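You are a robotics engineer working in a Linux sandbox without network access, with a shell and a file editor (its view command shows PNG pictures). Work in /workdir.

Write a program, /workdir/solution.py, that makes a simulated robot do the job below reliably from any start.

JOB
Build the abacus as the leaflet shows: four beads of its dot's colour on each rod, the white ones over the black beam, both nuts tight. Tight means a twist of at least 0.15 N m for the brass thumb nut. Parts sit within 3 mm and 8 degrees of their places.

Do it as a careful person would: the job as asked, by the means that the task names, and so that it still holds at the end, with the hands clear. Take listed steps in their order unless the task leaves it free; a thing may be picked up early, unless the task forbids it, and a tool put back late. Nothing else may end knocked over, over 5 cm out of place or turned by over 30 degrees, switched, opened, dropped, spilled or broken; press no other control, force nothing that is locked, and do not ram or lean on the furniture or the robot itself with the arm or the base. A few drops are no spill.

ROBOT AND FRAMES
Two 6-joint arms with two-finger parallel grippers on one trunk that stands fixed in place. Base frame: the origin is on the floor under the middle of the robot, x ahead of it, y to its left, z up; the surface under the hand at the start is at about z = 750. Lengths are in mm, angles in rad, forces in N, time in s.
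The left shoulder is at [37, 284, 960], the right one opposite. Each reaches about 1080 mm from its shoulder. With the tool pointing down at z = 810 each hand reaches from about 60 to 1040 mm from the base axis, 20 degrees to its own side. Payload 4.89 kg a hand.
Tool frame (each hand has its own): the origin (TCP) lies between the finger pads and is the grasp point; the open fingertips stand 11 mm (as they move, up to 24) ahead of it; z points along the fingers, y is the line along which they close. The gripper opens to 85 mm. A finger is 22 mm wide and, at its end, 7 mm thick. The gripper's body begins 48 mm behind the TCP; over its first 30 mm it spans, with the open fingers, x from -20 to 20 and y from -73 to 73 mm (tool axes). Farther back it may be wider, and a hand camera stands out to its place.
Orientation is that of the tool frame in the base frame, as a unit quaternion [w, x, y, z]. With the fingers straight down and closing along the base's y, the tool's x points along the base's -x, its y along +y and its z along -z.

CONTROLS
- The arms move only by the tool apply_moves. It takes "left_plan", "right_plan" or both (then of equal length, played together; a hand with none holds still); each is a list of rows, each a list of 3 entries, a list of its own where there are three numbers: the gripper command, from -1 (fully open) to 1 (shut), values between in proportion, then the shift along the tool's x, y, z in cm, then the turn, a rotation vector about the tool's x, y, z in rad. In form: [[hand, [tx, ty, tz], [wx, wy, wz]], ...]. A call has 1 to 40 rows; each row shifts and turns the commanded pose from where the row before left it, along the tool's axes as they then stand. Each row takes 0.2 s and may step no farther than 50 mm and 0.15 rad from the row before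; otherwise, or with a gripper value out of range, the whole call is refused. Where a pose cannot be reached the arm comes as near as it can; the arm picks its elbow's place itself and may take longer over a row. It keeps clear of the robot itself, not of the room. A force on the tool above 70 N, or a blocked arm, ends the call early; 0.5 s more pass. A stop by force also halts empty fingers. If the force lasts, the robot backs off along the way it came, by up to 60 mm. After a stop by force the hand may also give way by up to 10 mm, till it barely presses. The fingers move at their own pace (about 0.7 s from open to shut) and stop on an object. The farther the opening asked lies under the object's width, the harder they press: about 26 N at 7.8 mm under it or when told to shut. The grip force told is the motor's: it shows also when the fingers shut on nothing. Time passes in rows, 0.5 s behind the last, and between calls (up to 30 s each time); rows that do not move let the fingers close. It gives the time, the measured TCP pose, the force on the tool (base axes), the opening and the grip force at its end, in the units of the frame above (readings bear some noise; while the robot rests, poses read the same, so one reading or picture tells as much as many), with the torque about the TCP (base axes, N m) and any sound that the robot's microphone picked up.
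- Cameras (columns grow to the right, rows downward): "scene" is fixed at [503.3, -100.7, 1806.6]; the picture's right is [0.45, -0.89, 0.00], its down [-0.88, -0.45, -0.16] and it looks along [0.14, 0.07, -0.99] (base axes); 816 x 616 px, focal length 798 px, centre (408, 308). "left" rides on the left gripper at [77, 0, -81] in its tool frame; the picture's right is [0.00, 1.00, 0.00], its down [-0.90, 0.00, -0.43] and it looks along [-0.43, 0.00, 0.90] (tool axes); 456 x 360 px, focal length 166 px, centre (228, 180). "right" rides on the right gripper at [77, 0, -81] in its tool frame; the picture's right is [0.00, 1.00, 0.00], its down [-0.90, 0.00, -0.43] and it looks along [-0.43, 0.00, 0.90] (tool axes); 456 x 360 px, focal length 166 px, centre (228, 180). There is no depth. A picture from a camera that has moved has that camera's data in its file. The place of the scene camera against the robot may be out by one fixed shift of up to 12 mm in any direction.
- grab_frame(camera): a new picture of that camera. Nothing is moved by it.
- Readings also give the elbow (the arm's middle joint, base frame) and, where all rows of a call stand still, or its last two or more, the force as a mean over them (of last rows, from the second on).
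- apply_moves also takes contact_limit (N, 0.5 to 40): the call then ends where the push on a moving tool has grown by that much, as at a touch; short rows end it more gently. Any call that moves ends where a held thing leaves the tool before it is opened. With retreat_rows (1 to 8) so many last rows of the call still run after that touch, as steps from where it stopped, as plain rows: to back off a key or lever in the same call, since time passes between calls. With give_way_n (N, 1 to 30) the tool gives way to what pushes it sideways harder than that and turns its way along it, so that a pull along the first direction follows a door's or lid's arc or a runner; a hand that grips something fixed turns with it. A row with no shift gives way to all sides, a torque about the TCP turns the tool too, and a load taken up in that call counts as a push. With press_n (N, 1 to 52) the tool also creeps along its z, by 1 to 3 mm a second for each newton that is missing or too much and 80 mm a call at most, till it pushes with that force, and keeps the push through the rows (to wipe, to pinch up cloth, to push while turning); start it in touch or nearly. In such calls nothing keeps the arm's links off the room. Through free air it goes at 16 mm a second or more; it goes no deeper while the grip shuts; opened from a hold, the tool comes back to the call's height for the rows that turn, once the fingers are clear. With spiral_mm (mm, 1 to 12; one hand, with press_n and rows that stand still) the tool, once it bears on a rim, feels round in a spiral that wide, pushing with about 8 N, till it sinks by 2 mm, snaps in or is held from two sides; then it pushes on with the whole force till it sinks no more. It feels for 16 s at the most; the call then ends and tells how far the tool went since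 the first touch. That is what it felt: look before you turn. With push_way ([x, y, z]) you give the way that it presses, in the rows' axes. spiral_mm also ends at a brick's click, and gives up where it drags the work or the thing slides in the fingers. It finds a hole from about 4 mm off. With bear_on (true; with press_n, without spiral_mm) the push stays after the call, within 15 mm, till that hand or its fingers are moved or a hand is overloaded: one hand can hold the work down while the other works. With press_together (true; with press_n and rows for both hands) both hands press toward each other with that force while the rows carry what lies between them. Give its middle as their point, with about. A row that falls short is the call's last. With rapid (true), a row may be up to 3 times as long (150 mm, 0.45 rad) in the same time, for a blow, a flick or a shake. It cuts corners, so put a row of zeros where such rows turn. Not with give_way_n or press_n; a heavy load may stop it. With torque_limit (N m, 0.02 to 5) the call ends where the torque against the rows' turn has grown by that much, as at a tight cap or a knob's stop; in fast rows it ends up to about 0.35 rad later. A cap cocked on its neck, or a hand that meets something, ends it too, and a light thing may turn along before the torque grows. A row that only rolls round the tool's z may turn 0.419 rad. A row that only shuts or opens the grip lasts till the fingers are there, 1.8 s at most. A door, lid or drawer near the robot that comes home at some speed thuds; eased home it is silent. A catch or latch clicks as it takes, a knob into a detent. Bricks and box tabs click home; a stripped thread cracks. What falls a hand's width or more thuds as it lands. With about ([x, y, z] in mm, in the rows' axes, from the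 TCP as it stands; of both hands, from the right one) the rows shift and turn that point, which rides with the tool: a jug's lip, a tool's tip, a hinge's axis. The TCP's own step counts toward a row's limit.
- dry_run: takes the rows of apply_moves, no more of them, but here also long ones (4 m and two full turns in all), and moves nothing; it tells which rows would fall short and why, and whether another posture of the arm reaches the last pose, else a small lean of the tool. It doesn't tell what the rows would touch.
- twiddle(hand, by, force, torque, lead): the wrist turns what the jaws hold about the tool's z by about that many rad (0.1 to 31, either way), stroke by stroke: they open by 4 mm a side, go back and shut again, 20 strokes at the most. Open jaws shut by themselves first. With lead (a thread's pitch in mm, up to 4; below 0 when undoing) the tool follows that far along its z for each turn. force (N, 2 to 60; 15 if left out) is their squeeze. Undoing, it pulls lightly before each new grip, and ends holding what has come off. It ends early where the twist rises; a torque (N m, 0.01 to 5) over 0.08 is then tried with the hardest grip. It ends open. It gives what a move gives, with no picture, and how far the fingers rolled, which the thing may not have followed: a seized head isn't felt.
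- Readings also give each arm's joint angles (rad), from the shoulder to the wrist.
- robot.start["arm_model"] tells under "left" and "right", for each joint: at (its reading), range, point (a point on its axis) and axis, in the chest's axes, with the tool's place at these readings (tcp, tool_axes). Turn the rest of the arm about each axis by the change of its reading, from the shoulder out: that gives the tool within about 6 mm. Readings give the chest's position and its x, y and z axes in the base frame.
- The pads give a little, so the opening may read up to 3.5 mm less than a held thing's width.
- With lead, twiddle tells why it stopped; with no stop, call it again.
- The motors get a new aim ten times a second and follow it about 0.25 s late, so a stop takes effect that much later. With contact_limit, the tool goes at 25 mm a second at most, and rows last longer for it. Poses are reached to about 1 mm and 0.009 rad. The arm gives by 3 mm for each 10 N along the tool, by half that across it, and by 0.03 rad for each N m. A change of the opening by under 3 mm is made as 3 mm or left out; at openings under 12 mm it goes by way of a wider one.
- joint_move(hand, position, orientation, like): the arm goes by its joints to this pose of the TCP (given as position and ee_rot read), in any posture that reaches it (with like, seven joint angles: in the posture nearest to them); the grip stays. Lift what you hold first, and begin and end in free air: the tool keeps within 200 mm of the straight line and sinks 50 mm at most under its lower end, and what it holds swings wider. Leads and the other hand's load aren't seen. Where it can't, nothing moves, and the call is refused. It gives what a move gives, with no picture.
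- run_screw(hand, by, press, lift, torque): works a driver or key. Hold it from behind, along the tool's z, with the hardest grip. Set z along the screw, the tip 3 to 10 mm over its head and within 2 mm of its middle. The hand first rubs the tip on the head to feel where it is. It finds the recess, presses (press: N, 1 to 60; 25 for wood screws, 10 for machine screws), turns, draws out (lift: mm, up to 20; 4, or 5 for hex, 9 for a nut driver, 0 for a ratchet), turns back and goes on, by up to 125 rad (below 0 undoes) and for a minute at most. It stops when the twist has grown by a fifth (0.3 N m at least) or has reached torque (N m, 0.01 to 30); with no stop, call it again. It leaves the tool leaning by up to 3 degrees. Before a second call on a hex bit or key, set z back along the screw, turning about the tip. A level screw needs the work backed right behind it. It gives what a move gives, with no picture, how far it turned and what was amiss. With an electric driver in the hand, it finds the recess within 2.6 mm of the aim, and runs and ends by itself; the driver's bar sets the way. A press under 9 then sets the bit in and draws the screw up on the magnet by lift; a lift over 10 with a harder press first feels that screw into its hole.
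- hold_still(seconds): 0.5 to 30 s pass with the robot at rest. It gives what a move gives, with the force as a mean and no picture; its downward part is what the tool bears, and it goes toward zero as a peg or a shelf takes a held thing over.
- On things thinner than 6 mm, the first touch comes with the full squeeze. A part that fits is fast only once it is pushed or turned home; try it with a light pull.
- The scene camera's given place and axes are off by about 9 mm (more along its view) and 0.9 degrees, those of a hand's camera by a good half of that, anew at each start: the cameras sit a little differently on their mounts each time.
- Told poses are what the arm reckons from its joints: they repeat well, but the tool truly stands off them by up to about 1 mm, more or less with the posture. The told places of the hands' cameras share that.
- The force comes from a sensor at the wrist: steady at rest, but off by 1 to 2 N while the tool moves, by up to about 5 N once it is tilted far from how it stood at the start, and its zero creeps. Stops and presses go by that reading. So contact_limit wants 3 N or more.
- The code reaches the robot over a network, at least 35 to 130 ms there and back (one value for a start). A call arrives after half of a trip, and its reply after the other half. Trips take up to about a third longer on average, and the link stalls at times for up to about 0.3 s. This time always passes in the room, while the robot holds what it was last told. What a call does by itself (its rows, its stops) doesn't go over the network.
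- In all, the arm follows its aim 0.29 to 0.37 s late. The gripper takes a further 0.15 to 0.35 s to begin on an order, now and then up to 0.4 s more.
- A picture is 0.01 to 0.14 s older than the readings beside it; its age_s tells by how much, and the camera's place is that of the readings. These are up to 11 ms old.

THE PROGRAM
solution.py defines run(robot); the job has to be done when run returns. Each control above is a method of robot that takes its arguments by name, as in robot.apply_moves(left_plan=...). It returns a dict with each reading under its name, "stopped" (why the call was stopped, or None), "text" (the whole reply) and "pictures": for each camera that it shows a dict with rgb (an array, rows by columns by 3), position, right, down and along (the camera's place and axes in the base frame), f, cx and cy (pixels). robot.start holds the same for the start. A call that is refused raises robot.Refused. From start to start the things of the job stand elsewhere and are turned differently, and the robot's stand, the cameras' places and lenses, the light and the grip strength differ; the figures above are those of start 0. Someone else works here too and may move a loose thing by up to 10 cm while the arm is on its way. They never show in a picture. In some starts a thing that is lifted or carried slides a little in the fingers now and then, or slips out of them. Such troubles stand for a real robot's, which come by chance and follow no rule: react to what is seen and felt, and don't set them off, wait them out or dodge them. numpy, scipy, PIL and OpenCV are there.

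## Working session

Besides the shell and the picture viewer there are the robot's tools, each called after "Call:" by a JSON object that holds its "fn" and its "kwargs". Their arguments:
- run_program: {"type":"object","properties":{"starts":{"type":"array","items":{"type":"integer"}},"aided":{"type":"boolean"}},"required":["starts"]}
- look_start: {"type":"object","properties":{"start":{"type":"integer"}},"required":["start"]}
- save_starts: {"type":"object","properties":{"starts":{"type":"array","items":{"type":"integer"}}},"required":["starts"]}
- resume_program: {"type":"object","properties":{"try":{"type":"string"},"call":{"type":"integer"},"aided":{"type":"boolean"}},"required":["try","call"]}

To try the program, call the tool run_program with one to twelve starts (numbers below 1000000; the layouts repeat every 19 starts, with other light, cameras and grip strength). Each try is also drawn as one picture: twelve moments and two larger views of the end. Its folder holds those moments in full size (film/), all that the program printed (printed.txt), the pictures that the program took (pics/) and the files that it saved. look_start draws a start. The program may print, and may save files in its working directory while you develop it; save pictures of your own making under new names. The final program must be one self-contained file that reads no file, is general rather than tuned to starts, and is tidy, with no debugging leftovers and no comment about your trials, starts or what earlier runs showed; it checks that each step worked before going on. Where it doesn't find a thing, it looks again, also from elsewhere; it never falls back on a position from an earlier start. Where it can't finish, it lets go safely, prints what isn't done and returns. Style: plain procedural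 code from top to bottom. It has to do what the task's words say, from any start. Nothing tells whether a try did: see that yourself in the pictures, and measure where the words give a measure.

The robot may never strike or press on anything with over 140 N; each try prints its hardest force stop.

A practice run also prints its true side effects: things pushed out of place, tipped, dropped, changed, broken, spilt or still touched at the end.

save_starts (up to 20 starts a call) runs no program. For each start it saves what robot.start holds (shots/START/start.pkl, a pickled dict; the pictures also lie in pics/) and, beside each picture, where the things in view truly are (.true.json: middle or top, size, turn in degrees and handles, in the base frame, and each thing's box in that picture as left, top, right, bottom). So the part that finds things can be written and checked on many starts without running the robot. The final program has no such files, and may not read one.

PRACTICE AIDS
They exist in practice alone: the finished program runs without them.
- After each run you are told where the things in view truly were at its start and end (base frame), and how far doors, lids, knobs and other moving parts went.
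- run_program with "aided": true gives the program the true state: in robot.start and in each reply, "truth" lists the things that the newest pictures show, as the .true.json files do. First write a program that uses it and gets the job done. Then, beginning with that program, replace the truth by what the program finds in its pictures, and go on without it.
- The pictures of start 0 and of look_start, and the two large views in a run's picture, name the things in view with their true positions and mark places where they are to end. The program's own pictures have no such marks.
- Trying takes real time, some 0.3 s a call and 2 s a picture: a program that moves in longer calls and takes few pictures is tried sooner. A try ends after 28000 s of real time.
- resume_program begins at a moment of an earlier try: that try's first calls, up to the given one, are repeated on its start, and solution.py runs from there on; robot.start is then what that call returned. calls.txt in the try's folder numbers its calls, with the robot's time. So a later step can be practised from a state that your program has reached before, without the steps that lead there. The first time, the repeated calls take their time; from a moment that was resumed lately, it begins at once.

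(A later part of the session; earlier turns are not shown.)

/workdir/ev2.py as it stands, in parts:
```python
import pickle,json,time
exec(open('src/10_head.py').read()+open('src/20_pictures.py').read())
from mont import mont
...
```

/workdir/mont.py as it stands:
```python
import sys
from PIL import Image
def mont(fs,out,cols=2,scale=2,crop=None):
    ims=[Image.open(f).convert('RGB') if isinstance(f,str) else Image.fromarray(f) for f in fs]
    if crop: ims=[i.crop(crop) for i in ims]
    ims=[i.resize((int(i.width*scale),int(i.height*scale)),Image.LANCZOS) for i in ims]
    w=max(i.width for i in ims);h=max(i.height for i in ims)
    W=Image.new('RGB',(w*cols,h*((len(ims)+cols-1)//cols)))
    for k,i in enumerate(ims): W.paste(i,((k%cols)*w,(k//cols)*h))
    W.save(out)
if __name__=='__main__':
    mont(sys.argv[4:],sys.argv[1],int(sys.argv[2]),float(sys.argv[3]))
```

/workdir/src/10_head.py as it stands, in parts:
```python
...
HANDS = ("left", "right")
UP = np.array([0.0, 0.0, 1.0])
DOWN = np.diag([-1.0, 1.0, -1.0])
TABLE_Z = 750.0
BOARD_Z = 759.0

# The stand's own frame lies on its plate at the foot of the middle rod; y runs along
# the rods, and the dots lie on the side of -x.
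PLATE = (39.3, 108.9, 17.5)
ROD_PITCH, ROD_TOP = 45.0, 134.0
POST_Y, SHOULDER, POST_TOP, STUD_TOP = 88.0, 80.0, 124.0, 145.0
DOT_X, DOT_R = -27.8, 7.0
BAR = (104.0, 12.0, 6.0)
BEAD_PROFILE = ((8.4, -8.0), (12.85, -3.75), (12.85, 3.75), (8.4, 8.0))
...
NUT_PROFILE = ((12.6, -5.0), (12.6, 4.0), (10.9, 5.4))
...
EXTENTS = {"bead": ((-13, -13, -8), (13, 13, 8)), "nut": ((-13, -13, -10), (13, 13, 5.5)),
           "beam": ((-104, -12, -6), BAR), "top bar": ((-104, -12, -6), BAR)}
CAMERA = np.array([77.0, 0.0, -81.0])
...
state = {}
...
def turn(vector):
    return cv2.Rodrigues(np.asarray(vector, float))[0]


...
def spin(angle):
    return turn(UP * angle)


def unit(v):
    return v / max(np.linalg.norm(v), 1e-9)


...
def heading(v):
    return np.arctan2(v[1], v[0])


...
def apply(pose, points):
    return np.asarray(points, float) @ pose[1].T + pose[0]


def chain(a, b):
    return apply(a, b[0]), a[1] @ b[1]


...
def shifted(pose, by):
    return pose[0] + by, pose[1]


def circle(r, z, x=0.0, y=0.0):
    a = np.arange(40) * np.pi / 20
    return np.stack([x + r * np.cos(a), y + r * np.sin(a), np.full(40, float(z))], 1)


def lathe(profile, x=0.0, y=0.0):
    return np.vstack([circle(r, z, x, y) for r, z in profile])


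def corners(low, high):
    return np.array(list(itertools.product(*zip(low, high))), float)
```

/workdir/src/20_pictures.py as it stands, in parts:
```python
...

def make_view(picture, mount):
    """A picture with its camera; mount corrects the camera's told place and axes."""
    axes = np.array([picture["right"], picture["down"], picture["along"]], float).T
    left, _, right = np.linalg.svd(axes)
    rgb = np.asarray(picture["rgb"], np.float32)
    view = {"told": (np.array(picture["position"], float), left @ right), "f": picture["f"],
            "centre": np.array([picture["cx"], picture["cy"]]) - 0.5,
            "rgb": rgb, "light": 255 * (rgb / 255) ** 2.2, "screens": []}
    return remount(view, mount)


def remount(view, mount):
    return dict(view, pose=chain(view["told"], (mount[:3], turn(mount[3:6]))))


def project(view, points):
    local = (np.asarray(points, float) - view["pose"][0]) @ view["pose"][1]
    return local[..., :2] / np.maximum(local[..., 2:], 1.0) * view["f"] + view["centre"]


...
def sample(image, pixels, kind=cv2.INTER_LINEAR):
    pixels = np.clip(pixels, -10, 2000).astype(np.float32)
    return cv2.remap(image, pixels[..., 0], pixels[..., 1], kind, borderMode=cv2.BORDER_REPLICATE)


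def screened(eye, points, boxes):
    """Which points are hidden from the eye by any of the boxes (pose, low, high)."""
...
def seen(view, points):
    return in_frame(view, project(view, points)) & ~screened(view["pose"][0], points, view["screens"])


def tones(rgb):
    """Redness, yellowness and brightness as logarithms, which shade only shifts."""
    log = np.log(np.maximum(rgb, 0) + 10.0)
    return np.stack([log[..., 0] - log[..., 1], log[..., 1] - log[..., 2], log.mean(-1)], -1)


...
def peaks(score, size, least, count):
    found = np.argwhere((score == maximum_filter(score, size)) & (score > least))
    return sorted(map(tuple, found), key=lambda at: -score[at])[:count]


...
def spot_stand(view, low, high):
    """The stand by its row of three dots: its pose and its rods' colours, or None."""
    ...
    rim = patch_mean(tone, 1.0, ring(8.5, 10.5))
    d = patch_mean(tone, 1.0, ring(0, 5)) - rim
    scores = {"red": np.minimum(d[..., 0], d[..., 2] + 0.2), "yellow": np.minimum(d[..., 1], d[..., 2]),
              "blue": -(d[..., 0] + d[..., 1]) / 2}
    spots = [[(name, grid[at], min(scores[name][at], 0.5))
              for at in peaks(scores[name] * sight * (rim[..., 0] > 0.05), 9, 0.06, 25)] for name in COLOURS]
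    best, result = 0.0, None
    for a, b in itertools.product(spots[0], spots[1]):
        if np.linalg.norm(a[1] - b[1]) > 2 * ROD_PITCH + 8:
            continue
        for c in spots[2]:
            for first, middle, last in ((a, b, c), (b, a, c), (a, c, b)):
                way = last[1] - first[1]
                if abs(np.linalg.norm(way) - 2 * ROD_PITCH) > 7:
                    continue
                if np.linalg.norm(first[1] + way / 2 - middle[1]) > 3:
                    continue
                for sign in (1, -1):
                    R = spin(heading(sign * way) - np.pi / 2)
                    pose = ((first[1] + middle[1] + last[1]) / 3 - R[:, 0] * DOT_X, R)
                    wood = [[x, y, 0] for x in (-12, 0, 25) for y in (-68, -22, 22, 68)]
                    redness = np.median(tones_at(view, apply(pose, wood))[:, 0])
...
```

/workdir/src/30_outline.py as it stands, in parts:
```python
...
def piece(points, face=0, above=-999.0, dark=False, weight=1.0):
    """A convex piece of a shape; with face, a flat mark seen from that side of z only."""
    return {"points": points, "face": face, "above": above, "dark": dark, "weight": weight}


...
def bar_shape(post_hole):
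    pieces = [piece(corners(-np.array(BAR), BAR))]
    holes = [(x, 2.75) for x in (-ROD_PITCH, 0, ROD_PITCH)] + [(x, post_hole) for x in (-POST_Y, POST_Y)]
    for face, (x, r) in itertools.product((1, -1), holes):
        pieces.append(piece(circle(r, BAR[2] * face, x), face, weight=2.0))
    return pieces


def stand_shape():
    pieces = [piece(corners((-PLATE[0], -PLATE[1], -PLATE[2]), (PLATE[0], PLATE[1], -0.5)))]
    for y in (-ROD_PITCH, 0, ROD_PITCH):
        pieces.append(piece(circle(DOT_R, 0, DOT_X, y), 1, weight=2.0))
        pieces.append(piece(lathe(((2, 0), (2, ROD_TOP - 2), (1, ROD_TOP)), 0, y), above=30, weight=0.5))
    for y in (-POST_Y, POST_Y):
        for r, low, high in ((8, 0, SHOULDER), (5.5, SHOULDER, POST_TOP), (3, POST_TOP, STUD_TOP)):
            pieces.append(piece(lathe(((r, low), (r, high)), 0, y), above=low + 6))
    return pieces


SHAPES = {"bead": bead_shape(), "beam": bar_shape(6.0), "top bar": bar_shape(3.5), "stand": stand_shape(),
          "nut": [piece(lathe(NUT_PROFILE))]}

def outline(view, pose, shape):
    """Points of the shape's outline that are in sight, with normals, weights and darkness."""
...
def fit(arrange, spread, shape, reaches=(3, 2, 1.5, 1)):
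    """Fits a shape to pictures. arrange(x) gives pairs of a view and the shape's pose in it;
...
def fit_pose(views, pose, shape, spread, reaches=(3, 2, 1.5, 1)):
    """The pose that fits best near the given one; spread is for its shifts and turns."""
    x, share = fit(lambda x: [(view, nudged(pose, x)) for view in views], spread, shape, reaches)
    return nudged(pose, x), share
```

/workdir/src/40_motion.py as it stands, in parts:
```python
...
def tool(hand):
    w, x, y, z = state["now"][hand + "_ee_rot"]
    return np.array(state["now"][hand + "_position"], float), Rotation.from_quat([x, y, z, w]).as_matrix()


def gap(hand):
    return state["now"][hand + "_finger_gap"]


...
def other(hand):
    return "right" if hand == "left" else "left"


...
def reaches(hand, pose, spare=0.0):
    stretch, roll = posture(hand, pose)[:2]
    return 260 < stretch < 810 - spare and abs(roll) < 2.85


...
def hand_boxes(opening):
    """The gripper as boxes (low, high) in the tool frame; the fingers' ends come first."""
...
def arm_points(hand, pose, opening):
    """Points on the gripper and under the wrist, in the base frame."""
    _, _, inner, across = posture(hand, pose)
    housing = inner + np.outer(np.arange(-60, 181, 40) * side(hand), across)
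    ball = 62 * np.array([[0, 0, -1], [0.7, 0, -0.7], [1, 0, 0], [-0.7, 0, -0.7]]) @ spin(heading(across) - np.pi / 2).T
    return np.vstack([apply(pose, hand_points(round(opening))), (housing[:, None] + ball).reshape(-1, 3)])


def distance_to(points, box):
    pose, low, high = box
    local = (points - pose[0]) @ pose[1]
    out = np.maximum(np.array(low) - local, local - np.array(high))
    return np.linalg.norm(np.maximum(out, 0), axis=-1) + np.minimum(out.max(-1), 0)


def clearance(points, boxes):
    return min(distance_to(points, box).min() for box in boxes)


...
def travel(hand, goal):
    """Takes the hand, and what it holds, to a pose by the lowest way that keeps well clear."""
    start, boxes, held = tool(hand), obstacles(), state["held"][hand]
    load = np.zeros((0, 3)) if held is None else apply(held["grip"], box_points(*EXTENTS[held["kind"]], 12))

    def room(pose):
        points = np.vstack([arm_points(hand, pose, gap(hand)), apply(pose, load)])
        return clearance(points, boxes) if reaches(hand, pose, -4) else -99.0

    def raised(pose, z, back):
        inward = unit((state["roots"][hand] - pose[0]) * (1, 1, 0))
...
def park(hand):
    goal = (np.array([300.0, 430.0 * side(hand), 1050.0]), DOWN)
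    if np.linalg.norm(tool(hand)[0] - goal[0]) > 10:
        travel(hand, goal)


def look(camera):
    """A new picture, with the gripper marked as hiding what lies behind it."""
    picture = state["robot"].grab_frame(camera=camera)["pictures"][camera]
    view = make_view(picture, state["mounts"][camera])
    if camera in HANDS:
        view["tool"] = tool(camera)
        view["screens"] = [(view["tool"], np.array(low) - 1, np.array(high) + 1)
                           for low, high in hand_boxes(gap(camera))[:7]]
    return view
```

View /workdir/tmp/a.png

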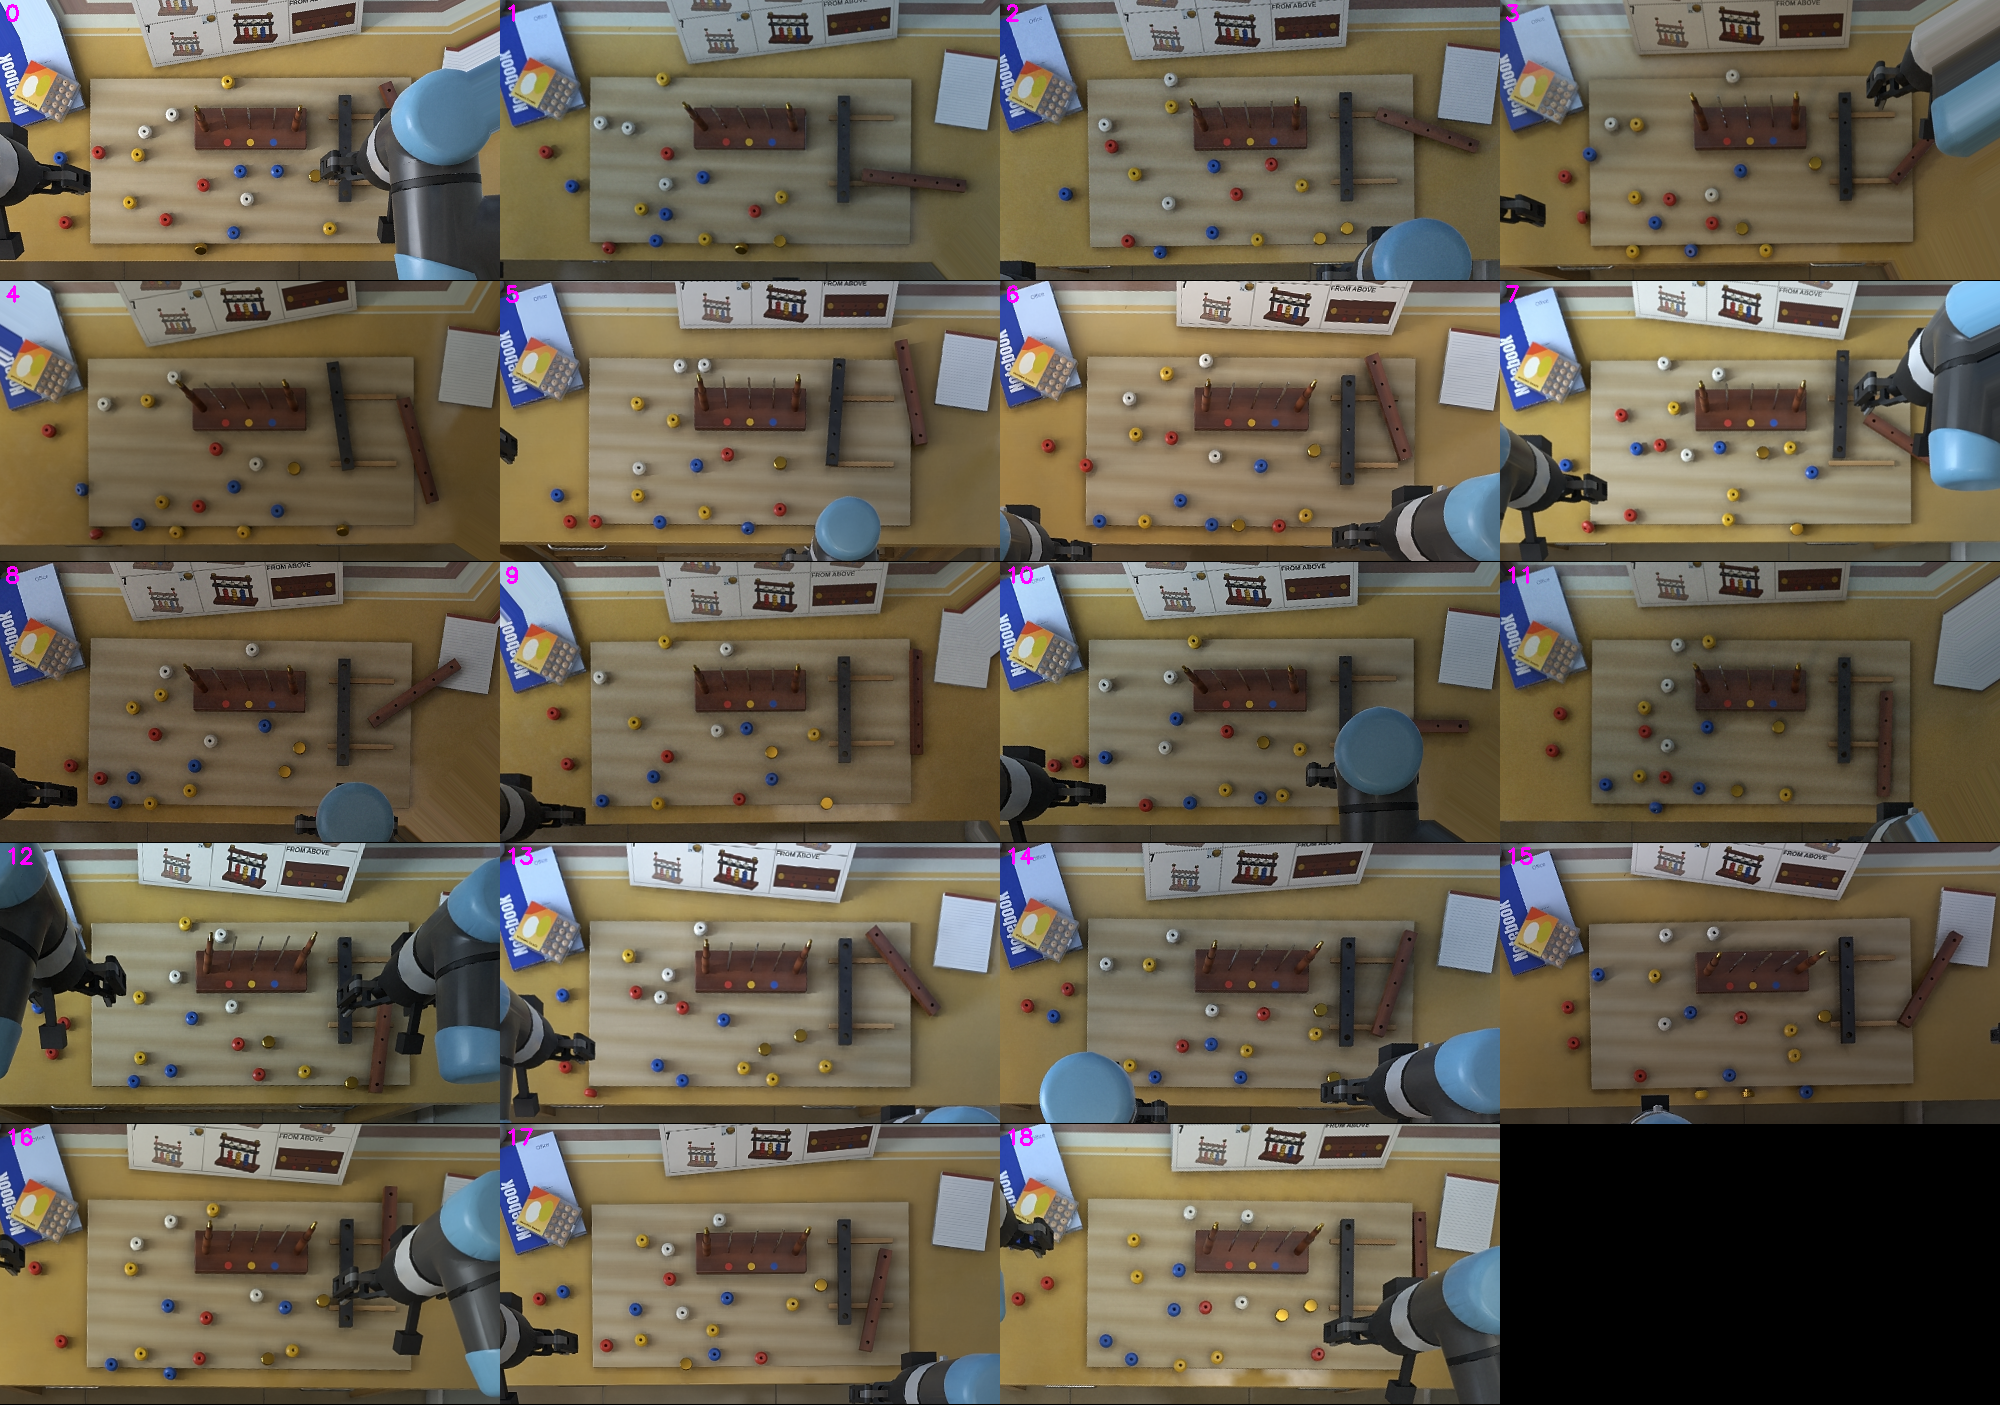

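```bash
cd /workdir && cat > dev.py <<'E'
import pickle,json,time,glob,sys
_src=''.join(open(f).read() for f in sorted(glob.glob('/workdir/src/[0-9]*.py')))
exec(compile(_src,'all','exec'))
open('/workdir/tmp/all.py','w').write(_src)
from mont import mont
np.set_printoptions(suppress=True,precision=2,linewidth=200)
def logview(d,mount):
    v=make_view(d,mount); c=d['cam']
    if c in HANDS:
        state['now']=d['read']; v['tool']=tool(c); v['gap']=gap(c)
        v['screens']=[(v['tool'],np.array(l)-1,np.array(h)+1) for l,h in hand_boxes(gap(c))[:7]]
    return v
def draw(v,items,k=3,at=None,size=None,mask=False,text=None):
    im=cv2.resize(v['rgb'].astype(np.uint8),None,fx=k,fy=k,interpolation=cv2.INTER_CUBIC)
    if mask:
        h,w=im.shape[:2]; u=np.stack(np.meshgrid((np.arange(w)+.5)/k-.5,(np.arange(h)+.5)/k-.5),-1)
        d=np.concatenate([(u-v['centre'])/v['f'],np.ones((h,w,1))],-1)@v['pose'][1].T
        m=screened(v['pose'][0],v['pose'][0]+d*400,v['screens']); im[m,2]=np.minimum(im[m,2].astype(int)+90,255)
    for pose,shape in items:
        l=outline(v,pose,shape)[0]
        for q in project(v,apply(pose,l)): cv2.circle(im,tuple(np.round((q+.5)*k-.5).astype(int).tolist()),1 if k>3 else 0,(0,255,0),-1)
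    if at is not None:
        h,w=v['rgb'].shape[:2]; c=np.clip(project(v,at),size,(w-size[0],h-size[1])).astype(int)
        im=im[(c[1]-size[1])*k:(c[1]+size[1])*k,(c[0]-size[0])*k:(c[0]+size[0])*k].copy()
    if text: cv2.putText(im,text,(3,14),0,.5,(255,0,255),1)
    return im
E
cat > t1.py <<'E'
from dev import *
L=pickle.load(open('runs/003_start0/log.pkl','rb')); cal=np.load('tmp/cal0.npy')
V=[logview(d,cal) for d in L]
t=time.time(); st,sh=fit_pose(V[:13],(np.array([760,-70,777.]),np.eye(3)),SHAPES['stand'],[5,5,3,1e-4,1e-4,.05]); print(st[0],heading(st[1][:,0]),sh,time.time()-t)
for v in V[:13]:
    p,s=fit_pose([v],shifted(st,(1.5,-1.5,0)),SHAPES['stand'],[5,5,.05,1e-4,1e-4,.05]); print(p[0]-st[0],round(s,2),end=' | ')
print()
b=[piece(corners((-165,-320,-9),(165,320,0)))]
bp,s=fit_pose(V,(np.array([705.,-71,759.5]),np.eye(3)),b,[10,10,.1,1e-4,1e-4,.02],(6,4,3,2,1)); print(bp[0],s)
sticks=[piece(corners((x-5,-285,0),(x+5,-155,7))) for x in (90,-42)]
mont([draw(V[i],[(st,SHAPES['stand']),(bp,b),(bp,sticks)],2,mask=True) for i in (0,3,14,18)],'tmp/a.png',2,1)
E
python3 t1.py
```

```text
[760.65 -71.78 778.04] -0.00039202164217803654 0.7435131028168195 0.3307673931121826
[-0.15 -0.24 -0.  ] 0.79 | [ 0.15  0.01 -0.  ] 0.79 | [-0.03 -0.1   0.  ] 0.74 | [-0.1 -0.1 -0. ] 0.8 | [-0.17  0.25  0.  ] 0.68 | [-0.08 -0.38  0.  ] 0.71 | [ 0.18  0.24 -0.01] 0.79 | [-0.31 -0.07 -0.  ] 0.78 | [-0.14  0.17 -0.  ] 0.77 | [ 0.51 -0.15 -0.01] 0.74 | [ 0.35  0.12 -0.  ] 0.75 | [0.25 0.09 0.  ] 0.78 | [-0.27 -0.04 -0.01] 0.8 | 
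[700.93 -71.13 758.91] 0.5873704780894392
```

View /workdir/tmp/a.png

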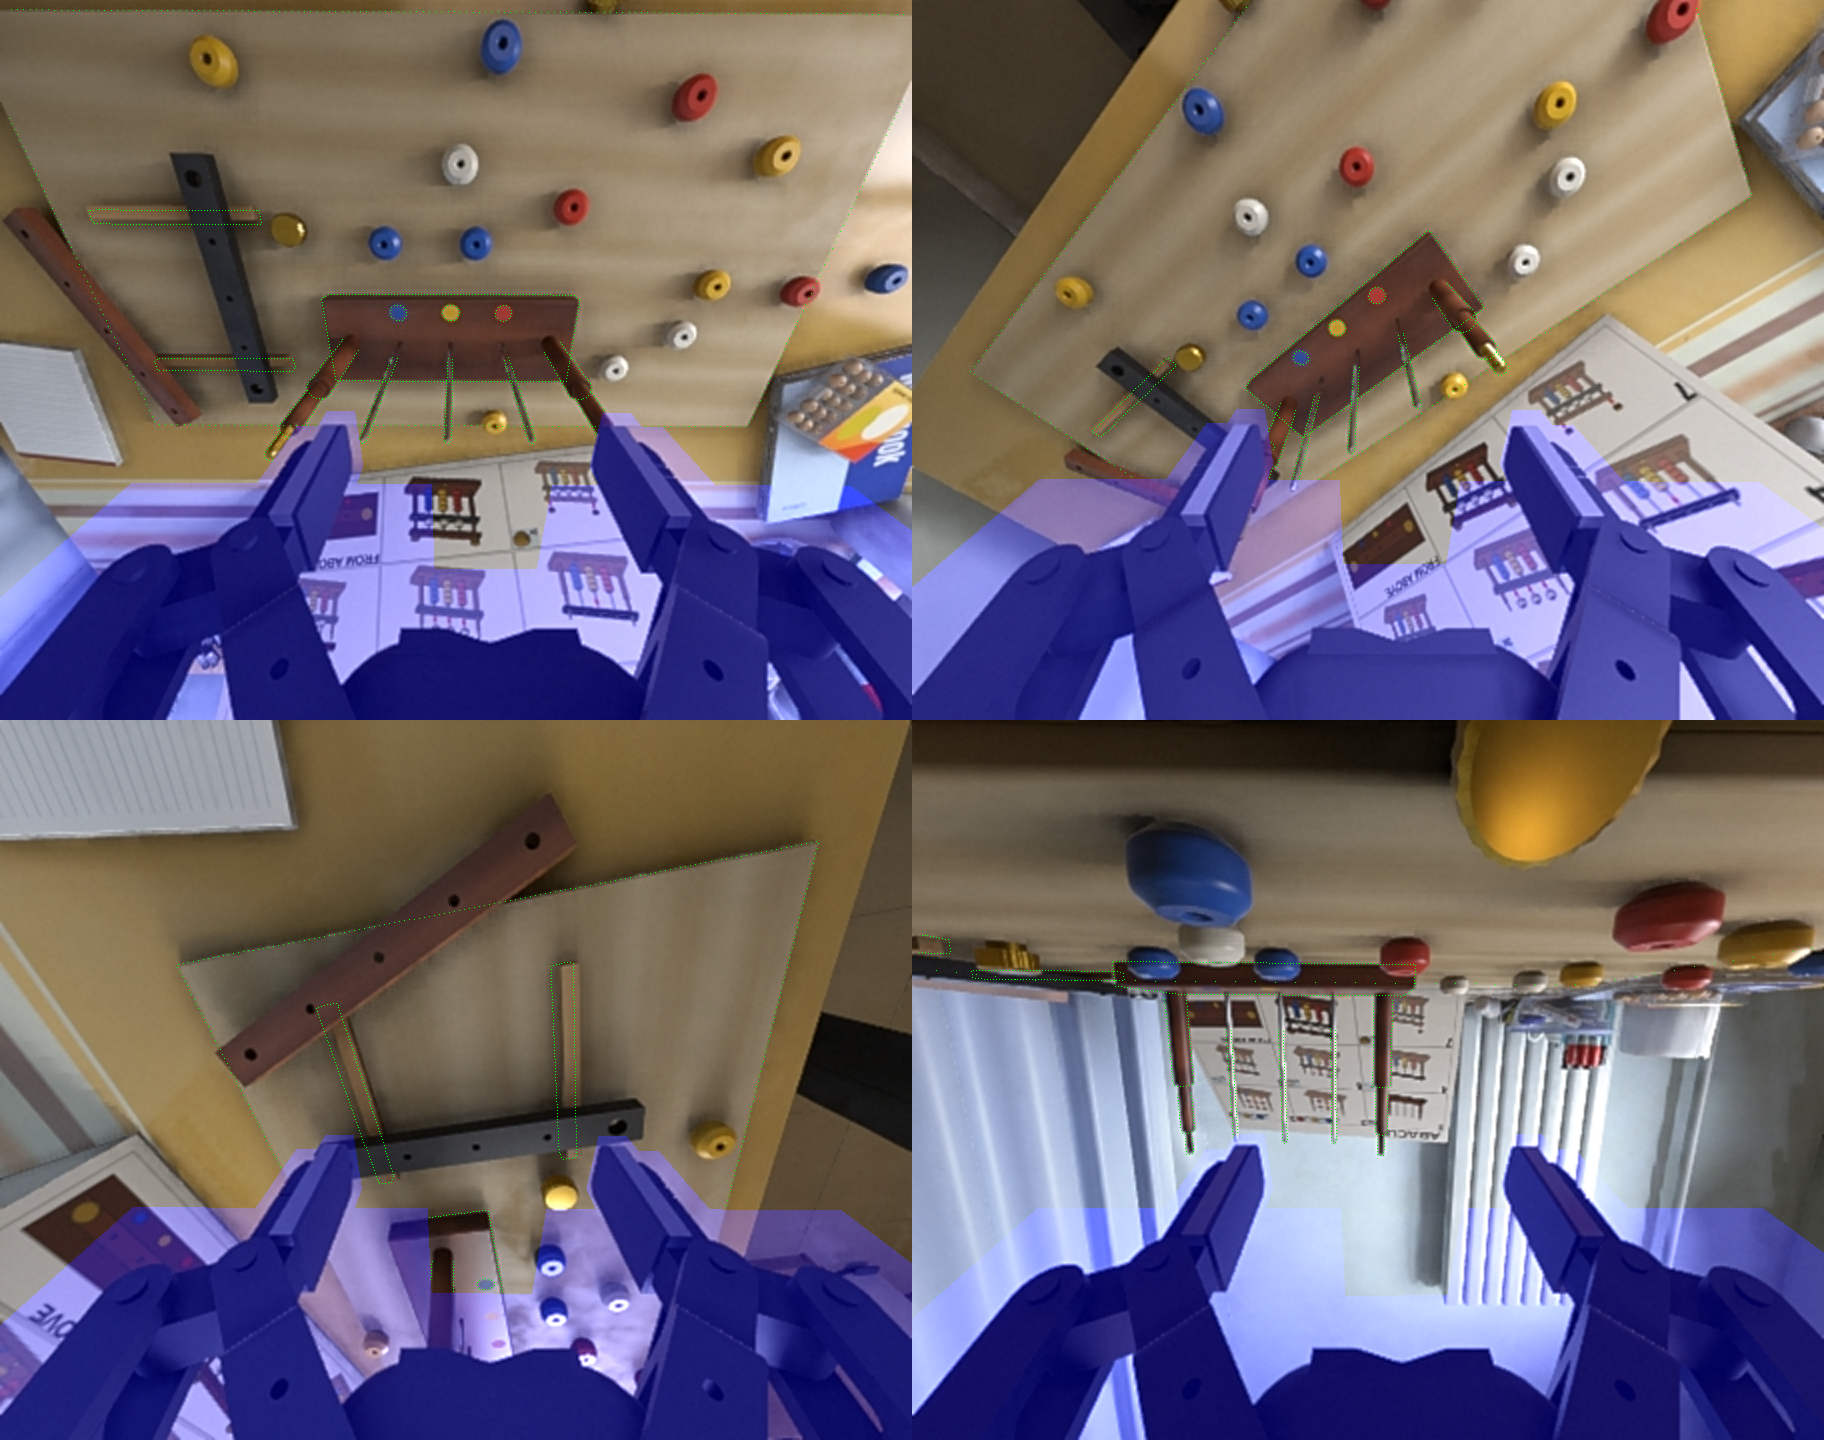

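```bash
cd /workdir && python3 - <<'E'
s=open('src/10_head.py').read()
s=s.replace("PLATE = (39.3, 108.9, 17.5)","PLATE = (39.3, 108.9, 18.0)")
s=s.replace("BAR = (104.0, 12.0, 6.0)","BAR = (12.0, 104.0, 6.0)")
s=s.replace('"beam": ((-104, -12, -6), BAR), "top bar": ((-104, -12, -6), BAR)}','"beam": ((-12, -104, -6), BAR), "top bar": ((-12, -104, -6), BAR)}')
s=s.replace("BOARD_Z = 759.0\n","""BOARD_Z = 759.0

# The work board in its own frame, with its two rests for the bars.
BOARD = ((-165, -320, -9), (165, 320, 0))
RESTS = (((-50, -285, 0), (-40, -155, 7)), ((80, -285, 0), (90, -155, 7)))
""")
open('src/10_head.py','w').write(s)
s=open('src/30_outline.py').read()
s=s.replace("""    holes = [(x, 2.75) for x in (-ROD_PITCH, 0, ROD_PITCH)] + [(x, post_hole) for x in (-POST_Y, POST_Y)]
    for face, (x, r) in itertools.product((1, -1), holes):
        pieces.append(piece(circle(r, BAR[2] * face, x), face, weight=2.0))""","""    holes = [(y, 2.75) for y in RODS] + [(y, post_hole) for y in POSTS]
    for face, (y, r) in itertools.product((1, -1), holes):
        pieces.append(piece(circle(r, BAR[2] * face, 0, y), face, weight=2.0))""")
s=s.replace("for y in (-ROD_PITCH, 0, ROD_PITCH):","for y in RODS:").replace("for y in (-POST_Y, POST_Y):","for y in POSTS:")
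s=s.replace('''"nut": [piece(lathe(NUT_PROFILE))]}''','''"nut": [piece(lathe(NUT_PROFILE))], "board": [piece(corners(*BOARD))]}''')
open('src/30_outline.py','w').write(s)
s=open('src/10_head.py').read()
s=s.replace("ROD_PITCH, ROD_TOP = 45.0, 134.0\nPOST_Y, SHOULDER, POST_TOP, STUD_TOP = 88.0, 80.0, 124.0, 145.0","RODS, POSTS = (-45.0, 0.0, 45.0), (-88.0, 88.0)\nROD_TOP, SHOULDER, POST_TOP, STUD_TOP = 134.0, 80.0, 124.0, 145.0")
open('src/10_head.py','w').write(s)
s=open('src/20_pictures.py').read()
s=s.replace("> 2 * ROD_PITCH + 8","> np.ptp(RODS) + 8").replace("- 2 * ROD_PITCH) > 7","- np.ptp(RODS)) > 7")
s+='''
def spot_bar(view, low, high, kind):
    """The best place for a dark strip of a bar's size and colour: (score, pose)."""
    step, best = 2.0, (0.0, None)
    tone = tones(view["rgb"])
    hue = tone[..., 0] - 0.3 * tone[..., 2] if kind == "top bar" else -0.5 * tone[..., 2] - tone[..., 0]
    middle = np.append((np.array(low) + high) / 2, BOARD_Z + 10)
    reach = np.linalg.norm(np.array(high) - low) / 2 + BAR[1] + 20
    square = np.stack(np.meshgrid(*[np.arange(-reach, reach, step)] * 2, [0.0], indexing="ij"), -1)[:, :, 0]
    for yaw in np.radians(np.arange(-90, 90, 5)):
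        grid = apply((middle, spin(yaw)), square)
        patches = cv2.blur(sample(hue, project(view, grid)), (20, 7))
        ridge = patches - np.maximum(np.roll(patches, 11, 0), np.roll(patches, -11, 0))
        parts = np.sort([np.roll(ridge, k, 1) for k in (-42, -21, 0, 21, 42)], 0)
        score = (parts.mean(0) + parts[1]) / 2 * np.all((grid[..., :2] > low) & (grid[..., :2] < high), -1)
        for at in peaks(score, 9, best[0], 3):
            if score[at] > best[0] and seen(view, grid[at][None])[0]:
                best = (score[at], (grid[at], spin(yaw)))
    return best


'''
open('src/20_pictures.py','w').write(s)
s=open('src/40_motion.py').read()
s=s.replace('''    return np.array(state["now"][hand + "_position"], float), Rotation.from_quat([x, y, z, w]).as_matrix()''','''    place = np.array(state["now"][hand + "_position"], float) + state["offsets"][hand]
    return place, Rotation.from_quat([x, y, z, w]).as_matrix()''')
s=s.replace('''    view = make_view(picture, state["mounts"][camera])
    if camera in HANDS:
        view["tool"] = tool(camera)
        view["screens"] = [(view["tool"], np.array(low) - 1, np.array(high) + 1)
                           for low, high in hand_boxes(gap(camera))[:7]]
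    return view
''','''    view = make_view(picture, state["offsets"][camera], state["mounts"][camera])
    if camera in HANDS:
        view["tool"] = tool(camera)
        view["screens"] = [(view["tool"], np.array(low) - 1, np.array(high) + 1)
                           for low, high in hand_boxes(gap(camera))[:7]]
    return view
''')
s=s.replace("start, boxes, held = tool(hand), obstacles(), state[\"held\"][hand]","start, boxes, held = tool(hand), obstacles(hand), state[\"held\"][hand]")
open('src/40_motion.py','w').write(s)
s=open('src/20_pictures.py').read()
s=s.replace('''def make_view(picture, mount):
    """A picture with its camera; mount corrects the camera's told place and axes."""''','''def make_view(picture, offset, mount):
    """A picture with its camera; offset corrects the arm's reading, mount the camera's seat."""''')
s=s.replace('''(np.array(picture["position"], float), left @ right)''','''(picture["position"] + offset, left @ right)''')
open('src/20_pictures.py','w').write(s)
E
cat > src/50_survey.py <<'E'
# ---------------------------------------------------------------- what is where

def stand_boxes():
    """The stand and all that is fitted to it."""
    if state["stand"] is None:
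        return []
    boxes = [((-PLATE[0], -PLATE[1], -PLATE[2]), (PLATE[0], PLATE[1], 0))]
    boxes += [((-2, y - 2, 0), (2, y + 2, ROD_TOP)) for y in RODS]
    for y, (r, top) in itertools.product(POSTS, ((8, SHOULDER), (5.5, POST_TOP), (3, STUD_TOP))):
        boxes.append(((-r, y - r, 0), (r, y + r, top)))
    return [(state["stand"], low, high) for low, high in boxes] + fitted_boxes()


def fitted_boxes():
    return [(chain(state["stand"], (np.array([0, y, z]), np.eye(3))), *EXTENTS[kind])
            for kind, y, z in state["fitted"]]


def obstacles(hand, but=None):
    """Boxes round all that a hand has to keep clear of."""
    boxes = [((np.zeros(3), np.eye(3)), (0, -2000, 0), (2000, 2000, TABLE_Z))] + stand_boxes()
    if state["board"] is not None:
        boxes += [(state["board"], low, high) for low, high in (BOARD,) + RESTS]
        leaflet = chain(state["board"], (np.array([BOARD[1][0] + 20, 0, 0]), turn([0, 0.25, 0])))
        boxes.append((leaflet, (0, -300, -20), (100, 300, 330)))
    boxes += [(thing["pose"], *EXTENTS[thing["kind"]]) for thing in state["things"] if thing is not but]
    return boxes + [(tool(other(hand)), (-60, -75, -290), (100, 75, 24))]


def leaning(yaw, lean):
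    """The tool turned by yaw and leaning about its closing line; a lean over 0 lowers the camera."""
    return spin(yaw) @ DOWN @ turn([0, -lean, 0])


def viewpoint(hand, target, distance, yaw=0.0, lean=0.0, room=25.0):
    """A pose near the wanted yaw and lean from which the hand's camera sees the target."""
    boxes, screens = obstacles(hand), stand_boxes()[1:]
    turns = itertools.product(np.radians(np.arange(-120, 121, 15)), np.radians(np.arange(0, 51, 10)))
    for a, b in sorted(turns, key=lambda t: np.hypot(t[0], 2 * t[1]) if False else np.hypot(t[0] - yaw, 2 * (t[1] - lean))):
        R = leaning(a, b)
        eye = target - distance * R @ unit(np.array([-0.15, 0, 1]))
        pose = (eye - R @ CAMERA, R)
        if not reaches(hand, pose, 5) or clearance(arm_points(hand, pose, gap(hand)), boxes) < room:
            continue
        if distance_to(target, boxes[1]) < 15 or not screened(eye, target[None], screens)[0]:
            return pose
    return None


def fit_stand(views, guess, reaches=(3, 2, 1.5, 1)):
    views = [dict(view, screens=view["screens"] + fitted_boxes()) for view in views]
    return fit_pose(views, guess, SHAPES["stand"], (8, 8, 0.05, 1e-4, 1e-4, 0.1), reaches)


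def sight_stand(view, around, reach):
    """The stand as one picture shows it, whatever the camera's errors are; or None."""
    found = spot_stand(view, around[:2] - reach, around[:2] + reach)
    if found is None:
        return None
    pose, share = fit_pose([view], found[0], SHAPES["stand"], (8, 8, 8, 0.03, 0.03, 0.05), (4, 3, 3, 2, 1.5, 1))
    return (pose, found[1]) if share > 0.35 else None


def calibrate(hand):
    """Finds how the hand's camera sits, from pictures of the stand from several sides."""
    views, poses = [], []
    plan = ((0, 10, 310), (50, 10, 270), (35, 40, 220), (0, 50, 210), (-35, 40, 220), (-50, 10, 270),
            (-90, 0, 280), (-20, 30, 250), (20, 30, 250), (90, 0, 280))
    for yaw, lean, distance in plan:
        goal = viewpoint(hand, state["stand"][0], distance, np.radians(yaw), np.radians(lean))
        if goal is None or not travel(hand, goal):
            continue
        view = look(hand)
        found = sight_stand(view, state["stand"][0], 170)
        if found is None:
            continue
        if poses and np.linalg.norm(found[0][0] - poses[-1][0]) > 25:
            views, poses = [], []
        views.append(view)
        poses.append(found[0])
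        state["stand"] = (np.append(found[0][0][:2], BOARD_Z + PLATE[2]), spin(heading(found[0][1][:, 0])))
        state["colours"] = found[1]
        if len(views) == 7:
            break
    if len(views) < 4:
        return False

    def arrange(x):
        return [(remount(view, x), (state["stand"][0] + x[6:9], spin(x[9]) @ state["stand"][1])) for view in views]

    marks = corners((-30, -90, 0), (30, 90, 60))
    spread = np.array([6, 6, 6, 0.012, 0.012, 0.012, 10, 10, 2, 0.05])
    rough = least_squares(lambda x: np.concatenate(
        [(project(moved, apply(stand, marks)) - project(view, apply(pose, marks))).ravel()
         for (moved, stand), view, pose in zip(arrange(x), views, poses)] + [x / spread]),
        np.zeros(10), loss="soft_l1", x_scale=spread).x
    x, share = fit(lambda x: arrange(rough + x), spread, SHAPES["stand"], (2, 1.5, 1, 1))
    x += rough
    if share < 0.45:
        return False
    stand = arrange(x)[0][1]
    offset = UP * (BOARD_Z + PLATE[2] - stand[0][2])
    state["mounts"][hand], state["offsets"][hand], state["stand"] = x[:6], offset, shifted(stand, offset)
    state["calibrated"].append(hand)
    return True


E
sed -i 's/np.hypot(t\[0\], 2 \* t\[1\]) if False else //' src/50_survey.py
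cat > devwrap.py <<'E'
# development only: logs each picture with the readings beside it
import pickle as _pk, time as _time, traceback as _tb
_LOG=[]; _TAG=['']
_look=look
def look(camera):
    import sys
    rb=state['robot']; got={}
    class _R:
        def grab_frame(self,camera):
            got['r']=rb.grab_frame(camera=camera); return got['r']
    state['robot']=_R()
    try: v=_look(camera)
    finally: state['robot']=rb
    d=dict(got['r']['pictures'][camera]); d['cam']=camera; d['tag']=_TAG[0] or sys._getframe(1).f_code.co_name
    d['read']={k:x for k,x in state['now'].items() if k not in('pictures','arm_model','text','truth')}
    d['truth']=got['r'].get('truth')
    d['state']=_pk.loads(_pk.dumps({k:x for k,x in state.items() if k not in('robot','now')}))
    with open('log.pkl','ab') as f: _pk.dump(d,f)
    v['n']=len(_LOG); _LOG.append(1)
    return v
np.set_printoptions(suppress=True,precision=2,linewidth=200)
E
cat > exp1.py <<'E'
def setup(robot):
    state.update(robot=robot, now=robot.start, stand=None, board=None, things=[], fitted=[], calibrated=[],
        held={h:None for h in HANDS}, opening={h:85 for h in HANDS},
        mounts={c:np.zeros(6) for c in HANDS+("scene",)}, offsets={c:np.zeros(3) for c in HANDS+("scene",)},
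        roots={h:np.array(robot.start["chest position"])+robot.start["arm_model"][h]["point"][0] for h in HANDS})
def run(robot):
    setup(robot); t0=_time.time()
    for h in HANDS: park(h)
    v=look('scene')
    state['stand']=spot_stand(v,(400,-500),(1150,500))[0]
    state['board']=chain(state['stand'],(np.array([-60,0,-18.]),np.eye(3)))
    for h in HANDS:
        ok=calibrate(h)
        print(h,ok,state['mounts'][h][:3],np.degrees(state['mounts'][h][3:]),state['offsets'][h],state['stand'][0],heading(state['stand'][1][:,0]))
        c=state['stand'][0]*(1,1,0)+UP*767
        _TAG[0]='high'
        for d in ([(-160,300),(-170,100),(60,150)] if h=='left' else [(-170,-100),(-40,-190),(-40,-330)]):
            g=viewpoint(h,c+(*d,0),280)
            if g is None: print('no view',d); continue
            travel(h,g); look(h)
        _TAG[0]='low'
        for d in ([(-220,320),(-220,200),(-220,60)] if h=='left' else [(-220,-30),(-220,-150),(-90,-120),(-40,-310)]):
            g=viewpoint(h,c+(*d,0),170,lean=0.3)
            if g is None: print('no view',d); continue
            travel(h,g); look(h)
        _TAG[0]=''
        park(h)
    look('scene')
    print(state['now']['time'],_time.time()-t0)
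E
cat > build.sh <<'E'
#!/bin/sh
cd /workdir; cat src/[0-9]*.py "$@" > solution.py; python3 -m py_compile solution.py && wc -l solution.py
E
chmod +x build.sh; ./build.sh devwrap.py exp1.py
```

```text
783 solution.py
```

Call:
{"fn": "run_program", "kwargs": {"starts": [9,15], "aided": true}}

```text
start 9: the program ran to its end; ended at 87 s after 70 calls; force stops 0; side effects: none; picture: runs/009_start9/film.png
truly, at the start (base frame, mm): red abacus bead middle [770.0, 448.0, 758.0], turned 165.0 degrees; yellow abacus bead middle [1009.0, 248.0, 767.0], turned -6.0 degrees; blue abacus bead middle [695.0, 376.0, 767.0], turned 161.0 degrees; red abacus bead middle [782.0, 246.0, 767.0], turned -179.0 degrees; yellow abacus bead middle [689.0, 265.0, 767.0], turned 106.0 degrees; blue abacus bead middle [836.0, 88.0, 767.0], turned 128.0 degrees; red abacus bead middle [872.0, 475.0, 758.0], turned -33.0 degrees; yellow abacus bead middle [849.0, 310.0, 767.0], turned -9.0 degrees; blue abacus bead middle [735.0, 39.0, 767.0], turned -159.0 degrees; red abacus bead middle [696.0, 104.0, 767.0], turned 73.0 degrees; yellow abacus bead middle [823.0, -46.0, 767.0], turned 64.0 degrees; blue abacus bead middle [742.0, 274.0, 767.0], turned 94.0 degrees; white abacus bead middle [832.0, 146.0, 767.0], turned 175.0 degrees; white abacus bead middle [940.0, 378.0, 767.0], turned 58.0 degrees; white abacus bead middle [993.0, 126.0, 767.0], turned 3.0 degrees; black abacus beam middle [870.0, -105.0, 772.0], turned 0.0 degrees
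truly, at the end (base frame, mm): red abacus bead middle [770.0, 448.0, 758.0], turned 165.0 degrees; yellow abacus bead middle [1009.0, 248.0, 767.0], turned -6.0 degrees; blue abacus bead middle [695.0, 376.0, 767.0], turned 161.0 degrees; red abacus bead middle [782.0, 246.0, 767.0], turned -179.0 degrees; yellow abacus bead middle [689.0, 265.0, 767.0], turned 106.0 degrees; blue abacus bead middle [836.0, 88.0, 767.0], turned 128.0 degrees; red abacus bead middle [872.0, 475.0, 758.0], turned -33.0 degrees; yellow abacus bead middle [849.0, 310.0, 767.0], turned -9.0 degrees; blue abacus bead middle [735.0, 39.0, 767.0], turned -159.0 degrees; red abacus bead middle [696.0, 104.0, 767.0], turned 73.0 degrees; yellow abacus bead middle [823.0, -46.0, 767.0], turned 64.0 degrees; blue abacus bead middle [742.0, 274.0, 767.0], turned 94.0 degrees; white abacus bead middle [832.0, 146.0, 767.0], turned 175.0 degrees; white abacus bead middle [940.0, 378.0, 767.0], turned 58.0 degrees; white abacus bead middle [993.0, 126.0, 767.0], turned 3.0 degrees; black abacus beam middle [870.0, -105.0, 772.0], turned 0.0 degrees
left True [-1.88 -2.59 -0.06] [0.29 0.17 0.44] [-0.   -0.   -0.74] [909.69  80.89 777.  ] 0.002639654124347432
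right True [-0.39  0.67  0.98] [0.21 0.39 0.65] [-0.   -0.   -2.02] [911.71  79.07 777.  ] -0.00012155824447548499
87.2 69.70520114898682

start 15: the program ran to its end; ended at 102 s after 72 calls; force stops 0; side effects: none; picture: runs/009_start15/film.png
truly, at the start (base frame, mm): red abacus bead middle [749.0, 343.0, 758.0], turned -158.0 degrees; yellow abacus bead middle [806.0, 170.0, 767.0], turned 128.0 degrees; blue abacus bead middle [811.0, 282.0, 767.0], turned 130.0 degrees; red abacus bead middle [721.0, 3.0, 767.0], turned 57.0 degrees; yellow abacus bead middle [694.0, -95.0, 767.0], turned 57.0 degrees; blue abacus bead middle [733.0, 102.0, 767.0], turned -95.0 degrees; red abacus bead middle [678.0, 333.0, 758.0], turned 46.0 degrees; yellow abacus bead middle [571.0, 82.0, 762.0], turned 96.0 degrees; blue abacus bead middle [608.0, 28.0, 767.0], turned -121.0 degrees; red abacus bead middle [610.0, 203.0, 767.0], turned 138.0 degrees; yellow abacus bead middle [644.0, -101.0, 767.0], turned -179.0 degrees; blue abacus bead middle [572.0, -126.0, 758.0], turned -125.0 degrees; white abacus bead middle [711.0, 153.0, 767.0], turned -40.0 degrees; white abacus bead middle [886.0, 147.0, 767.0], turned 81.0 degrees; white abacus bead middle [888.0, 53.0, 767.0], turned 138.0 degrees; black abacus beam middle [770.0, -205.0, 772.0], turned 0.0 degrees
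truly, at the end (base frame, mm): red abacus bead middle [749.0, 343.0, 758.0], turned -158.0 degrees; yellow abacus bead middle [806.0, 170.0, 767.0], turned 128.0 degrees; blue abacus bead middle [811.0, 282.0, 767.0], turned 130.0 degrees; red abacus bead middle [721.0, 3.0, 767.0], turned 57.0 degrees; yellow abacus bead middle [694.0, -95.0, 767.0], turned 57.0 degrees; blue abacus bead middle [733.0, 102.0, 767.0], turned -95.0 degrees; red abacus bead middle [678.0, 333.0, 758.0], turned 46.0 degrees; yellow abacus bead middle [571.0, 82.0, 762.0], turned 96.0 degrees; blue abacus bead middle [608.0, 28.0, 767.0], turned -121.0 degrees; red abacus bead middle [610.0, 203.0, 767.0], turned 138.0 degrees; yellow abacus bead middle [644.0, -101.0, 767.0], turned -179.0 degrees; blue abacus bead middle [572.0, -126.0, 758.0], turned -125.0 degrees; white abacus bead middle [711.0, 153.0, 767.0], turned -40.0 degrees; white abacus bead middle [886.0, 147.0, 767.0], turned 81.0 degrees; white abacus bead middle [888.0, 53.0, 767.0], turned 138.0 degrees; black abacus beam middle [770.0, -205.0, 772.0], turned 0.0 degrees
left True [ 2.24  1.14 -5.38] [ 0.75 -0.18  0.28] [-0.   -0.   -0.92] [810.39 -20.64 777.  ] -0.0030643430266949546
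right True [ 2.59 -1.53 -9.92] [ 0.05 -0.26  0.44] [-0.   -0.   -0.71] [809.71 -20.85 777.  ] -0.005717377776395382
102.3 78.6419723033905
```

```bash
cd /workdir && ls runs src && wc -l solution.py && ls runs/009_start9
```

```text
runs:
002_start0
003_start0
004_start0
005_start0
006_start0
007_start0
007_start2
008_start0
009_start15
009_start9

src:
10_head.py
20_pictures.py
30_outline.py
40_motion.py
50_survey.py
783 solution.py
calls.txt
film
film.png
log.pkl
pics
printed.txt
solution.py
```

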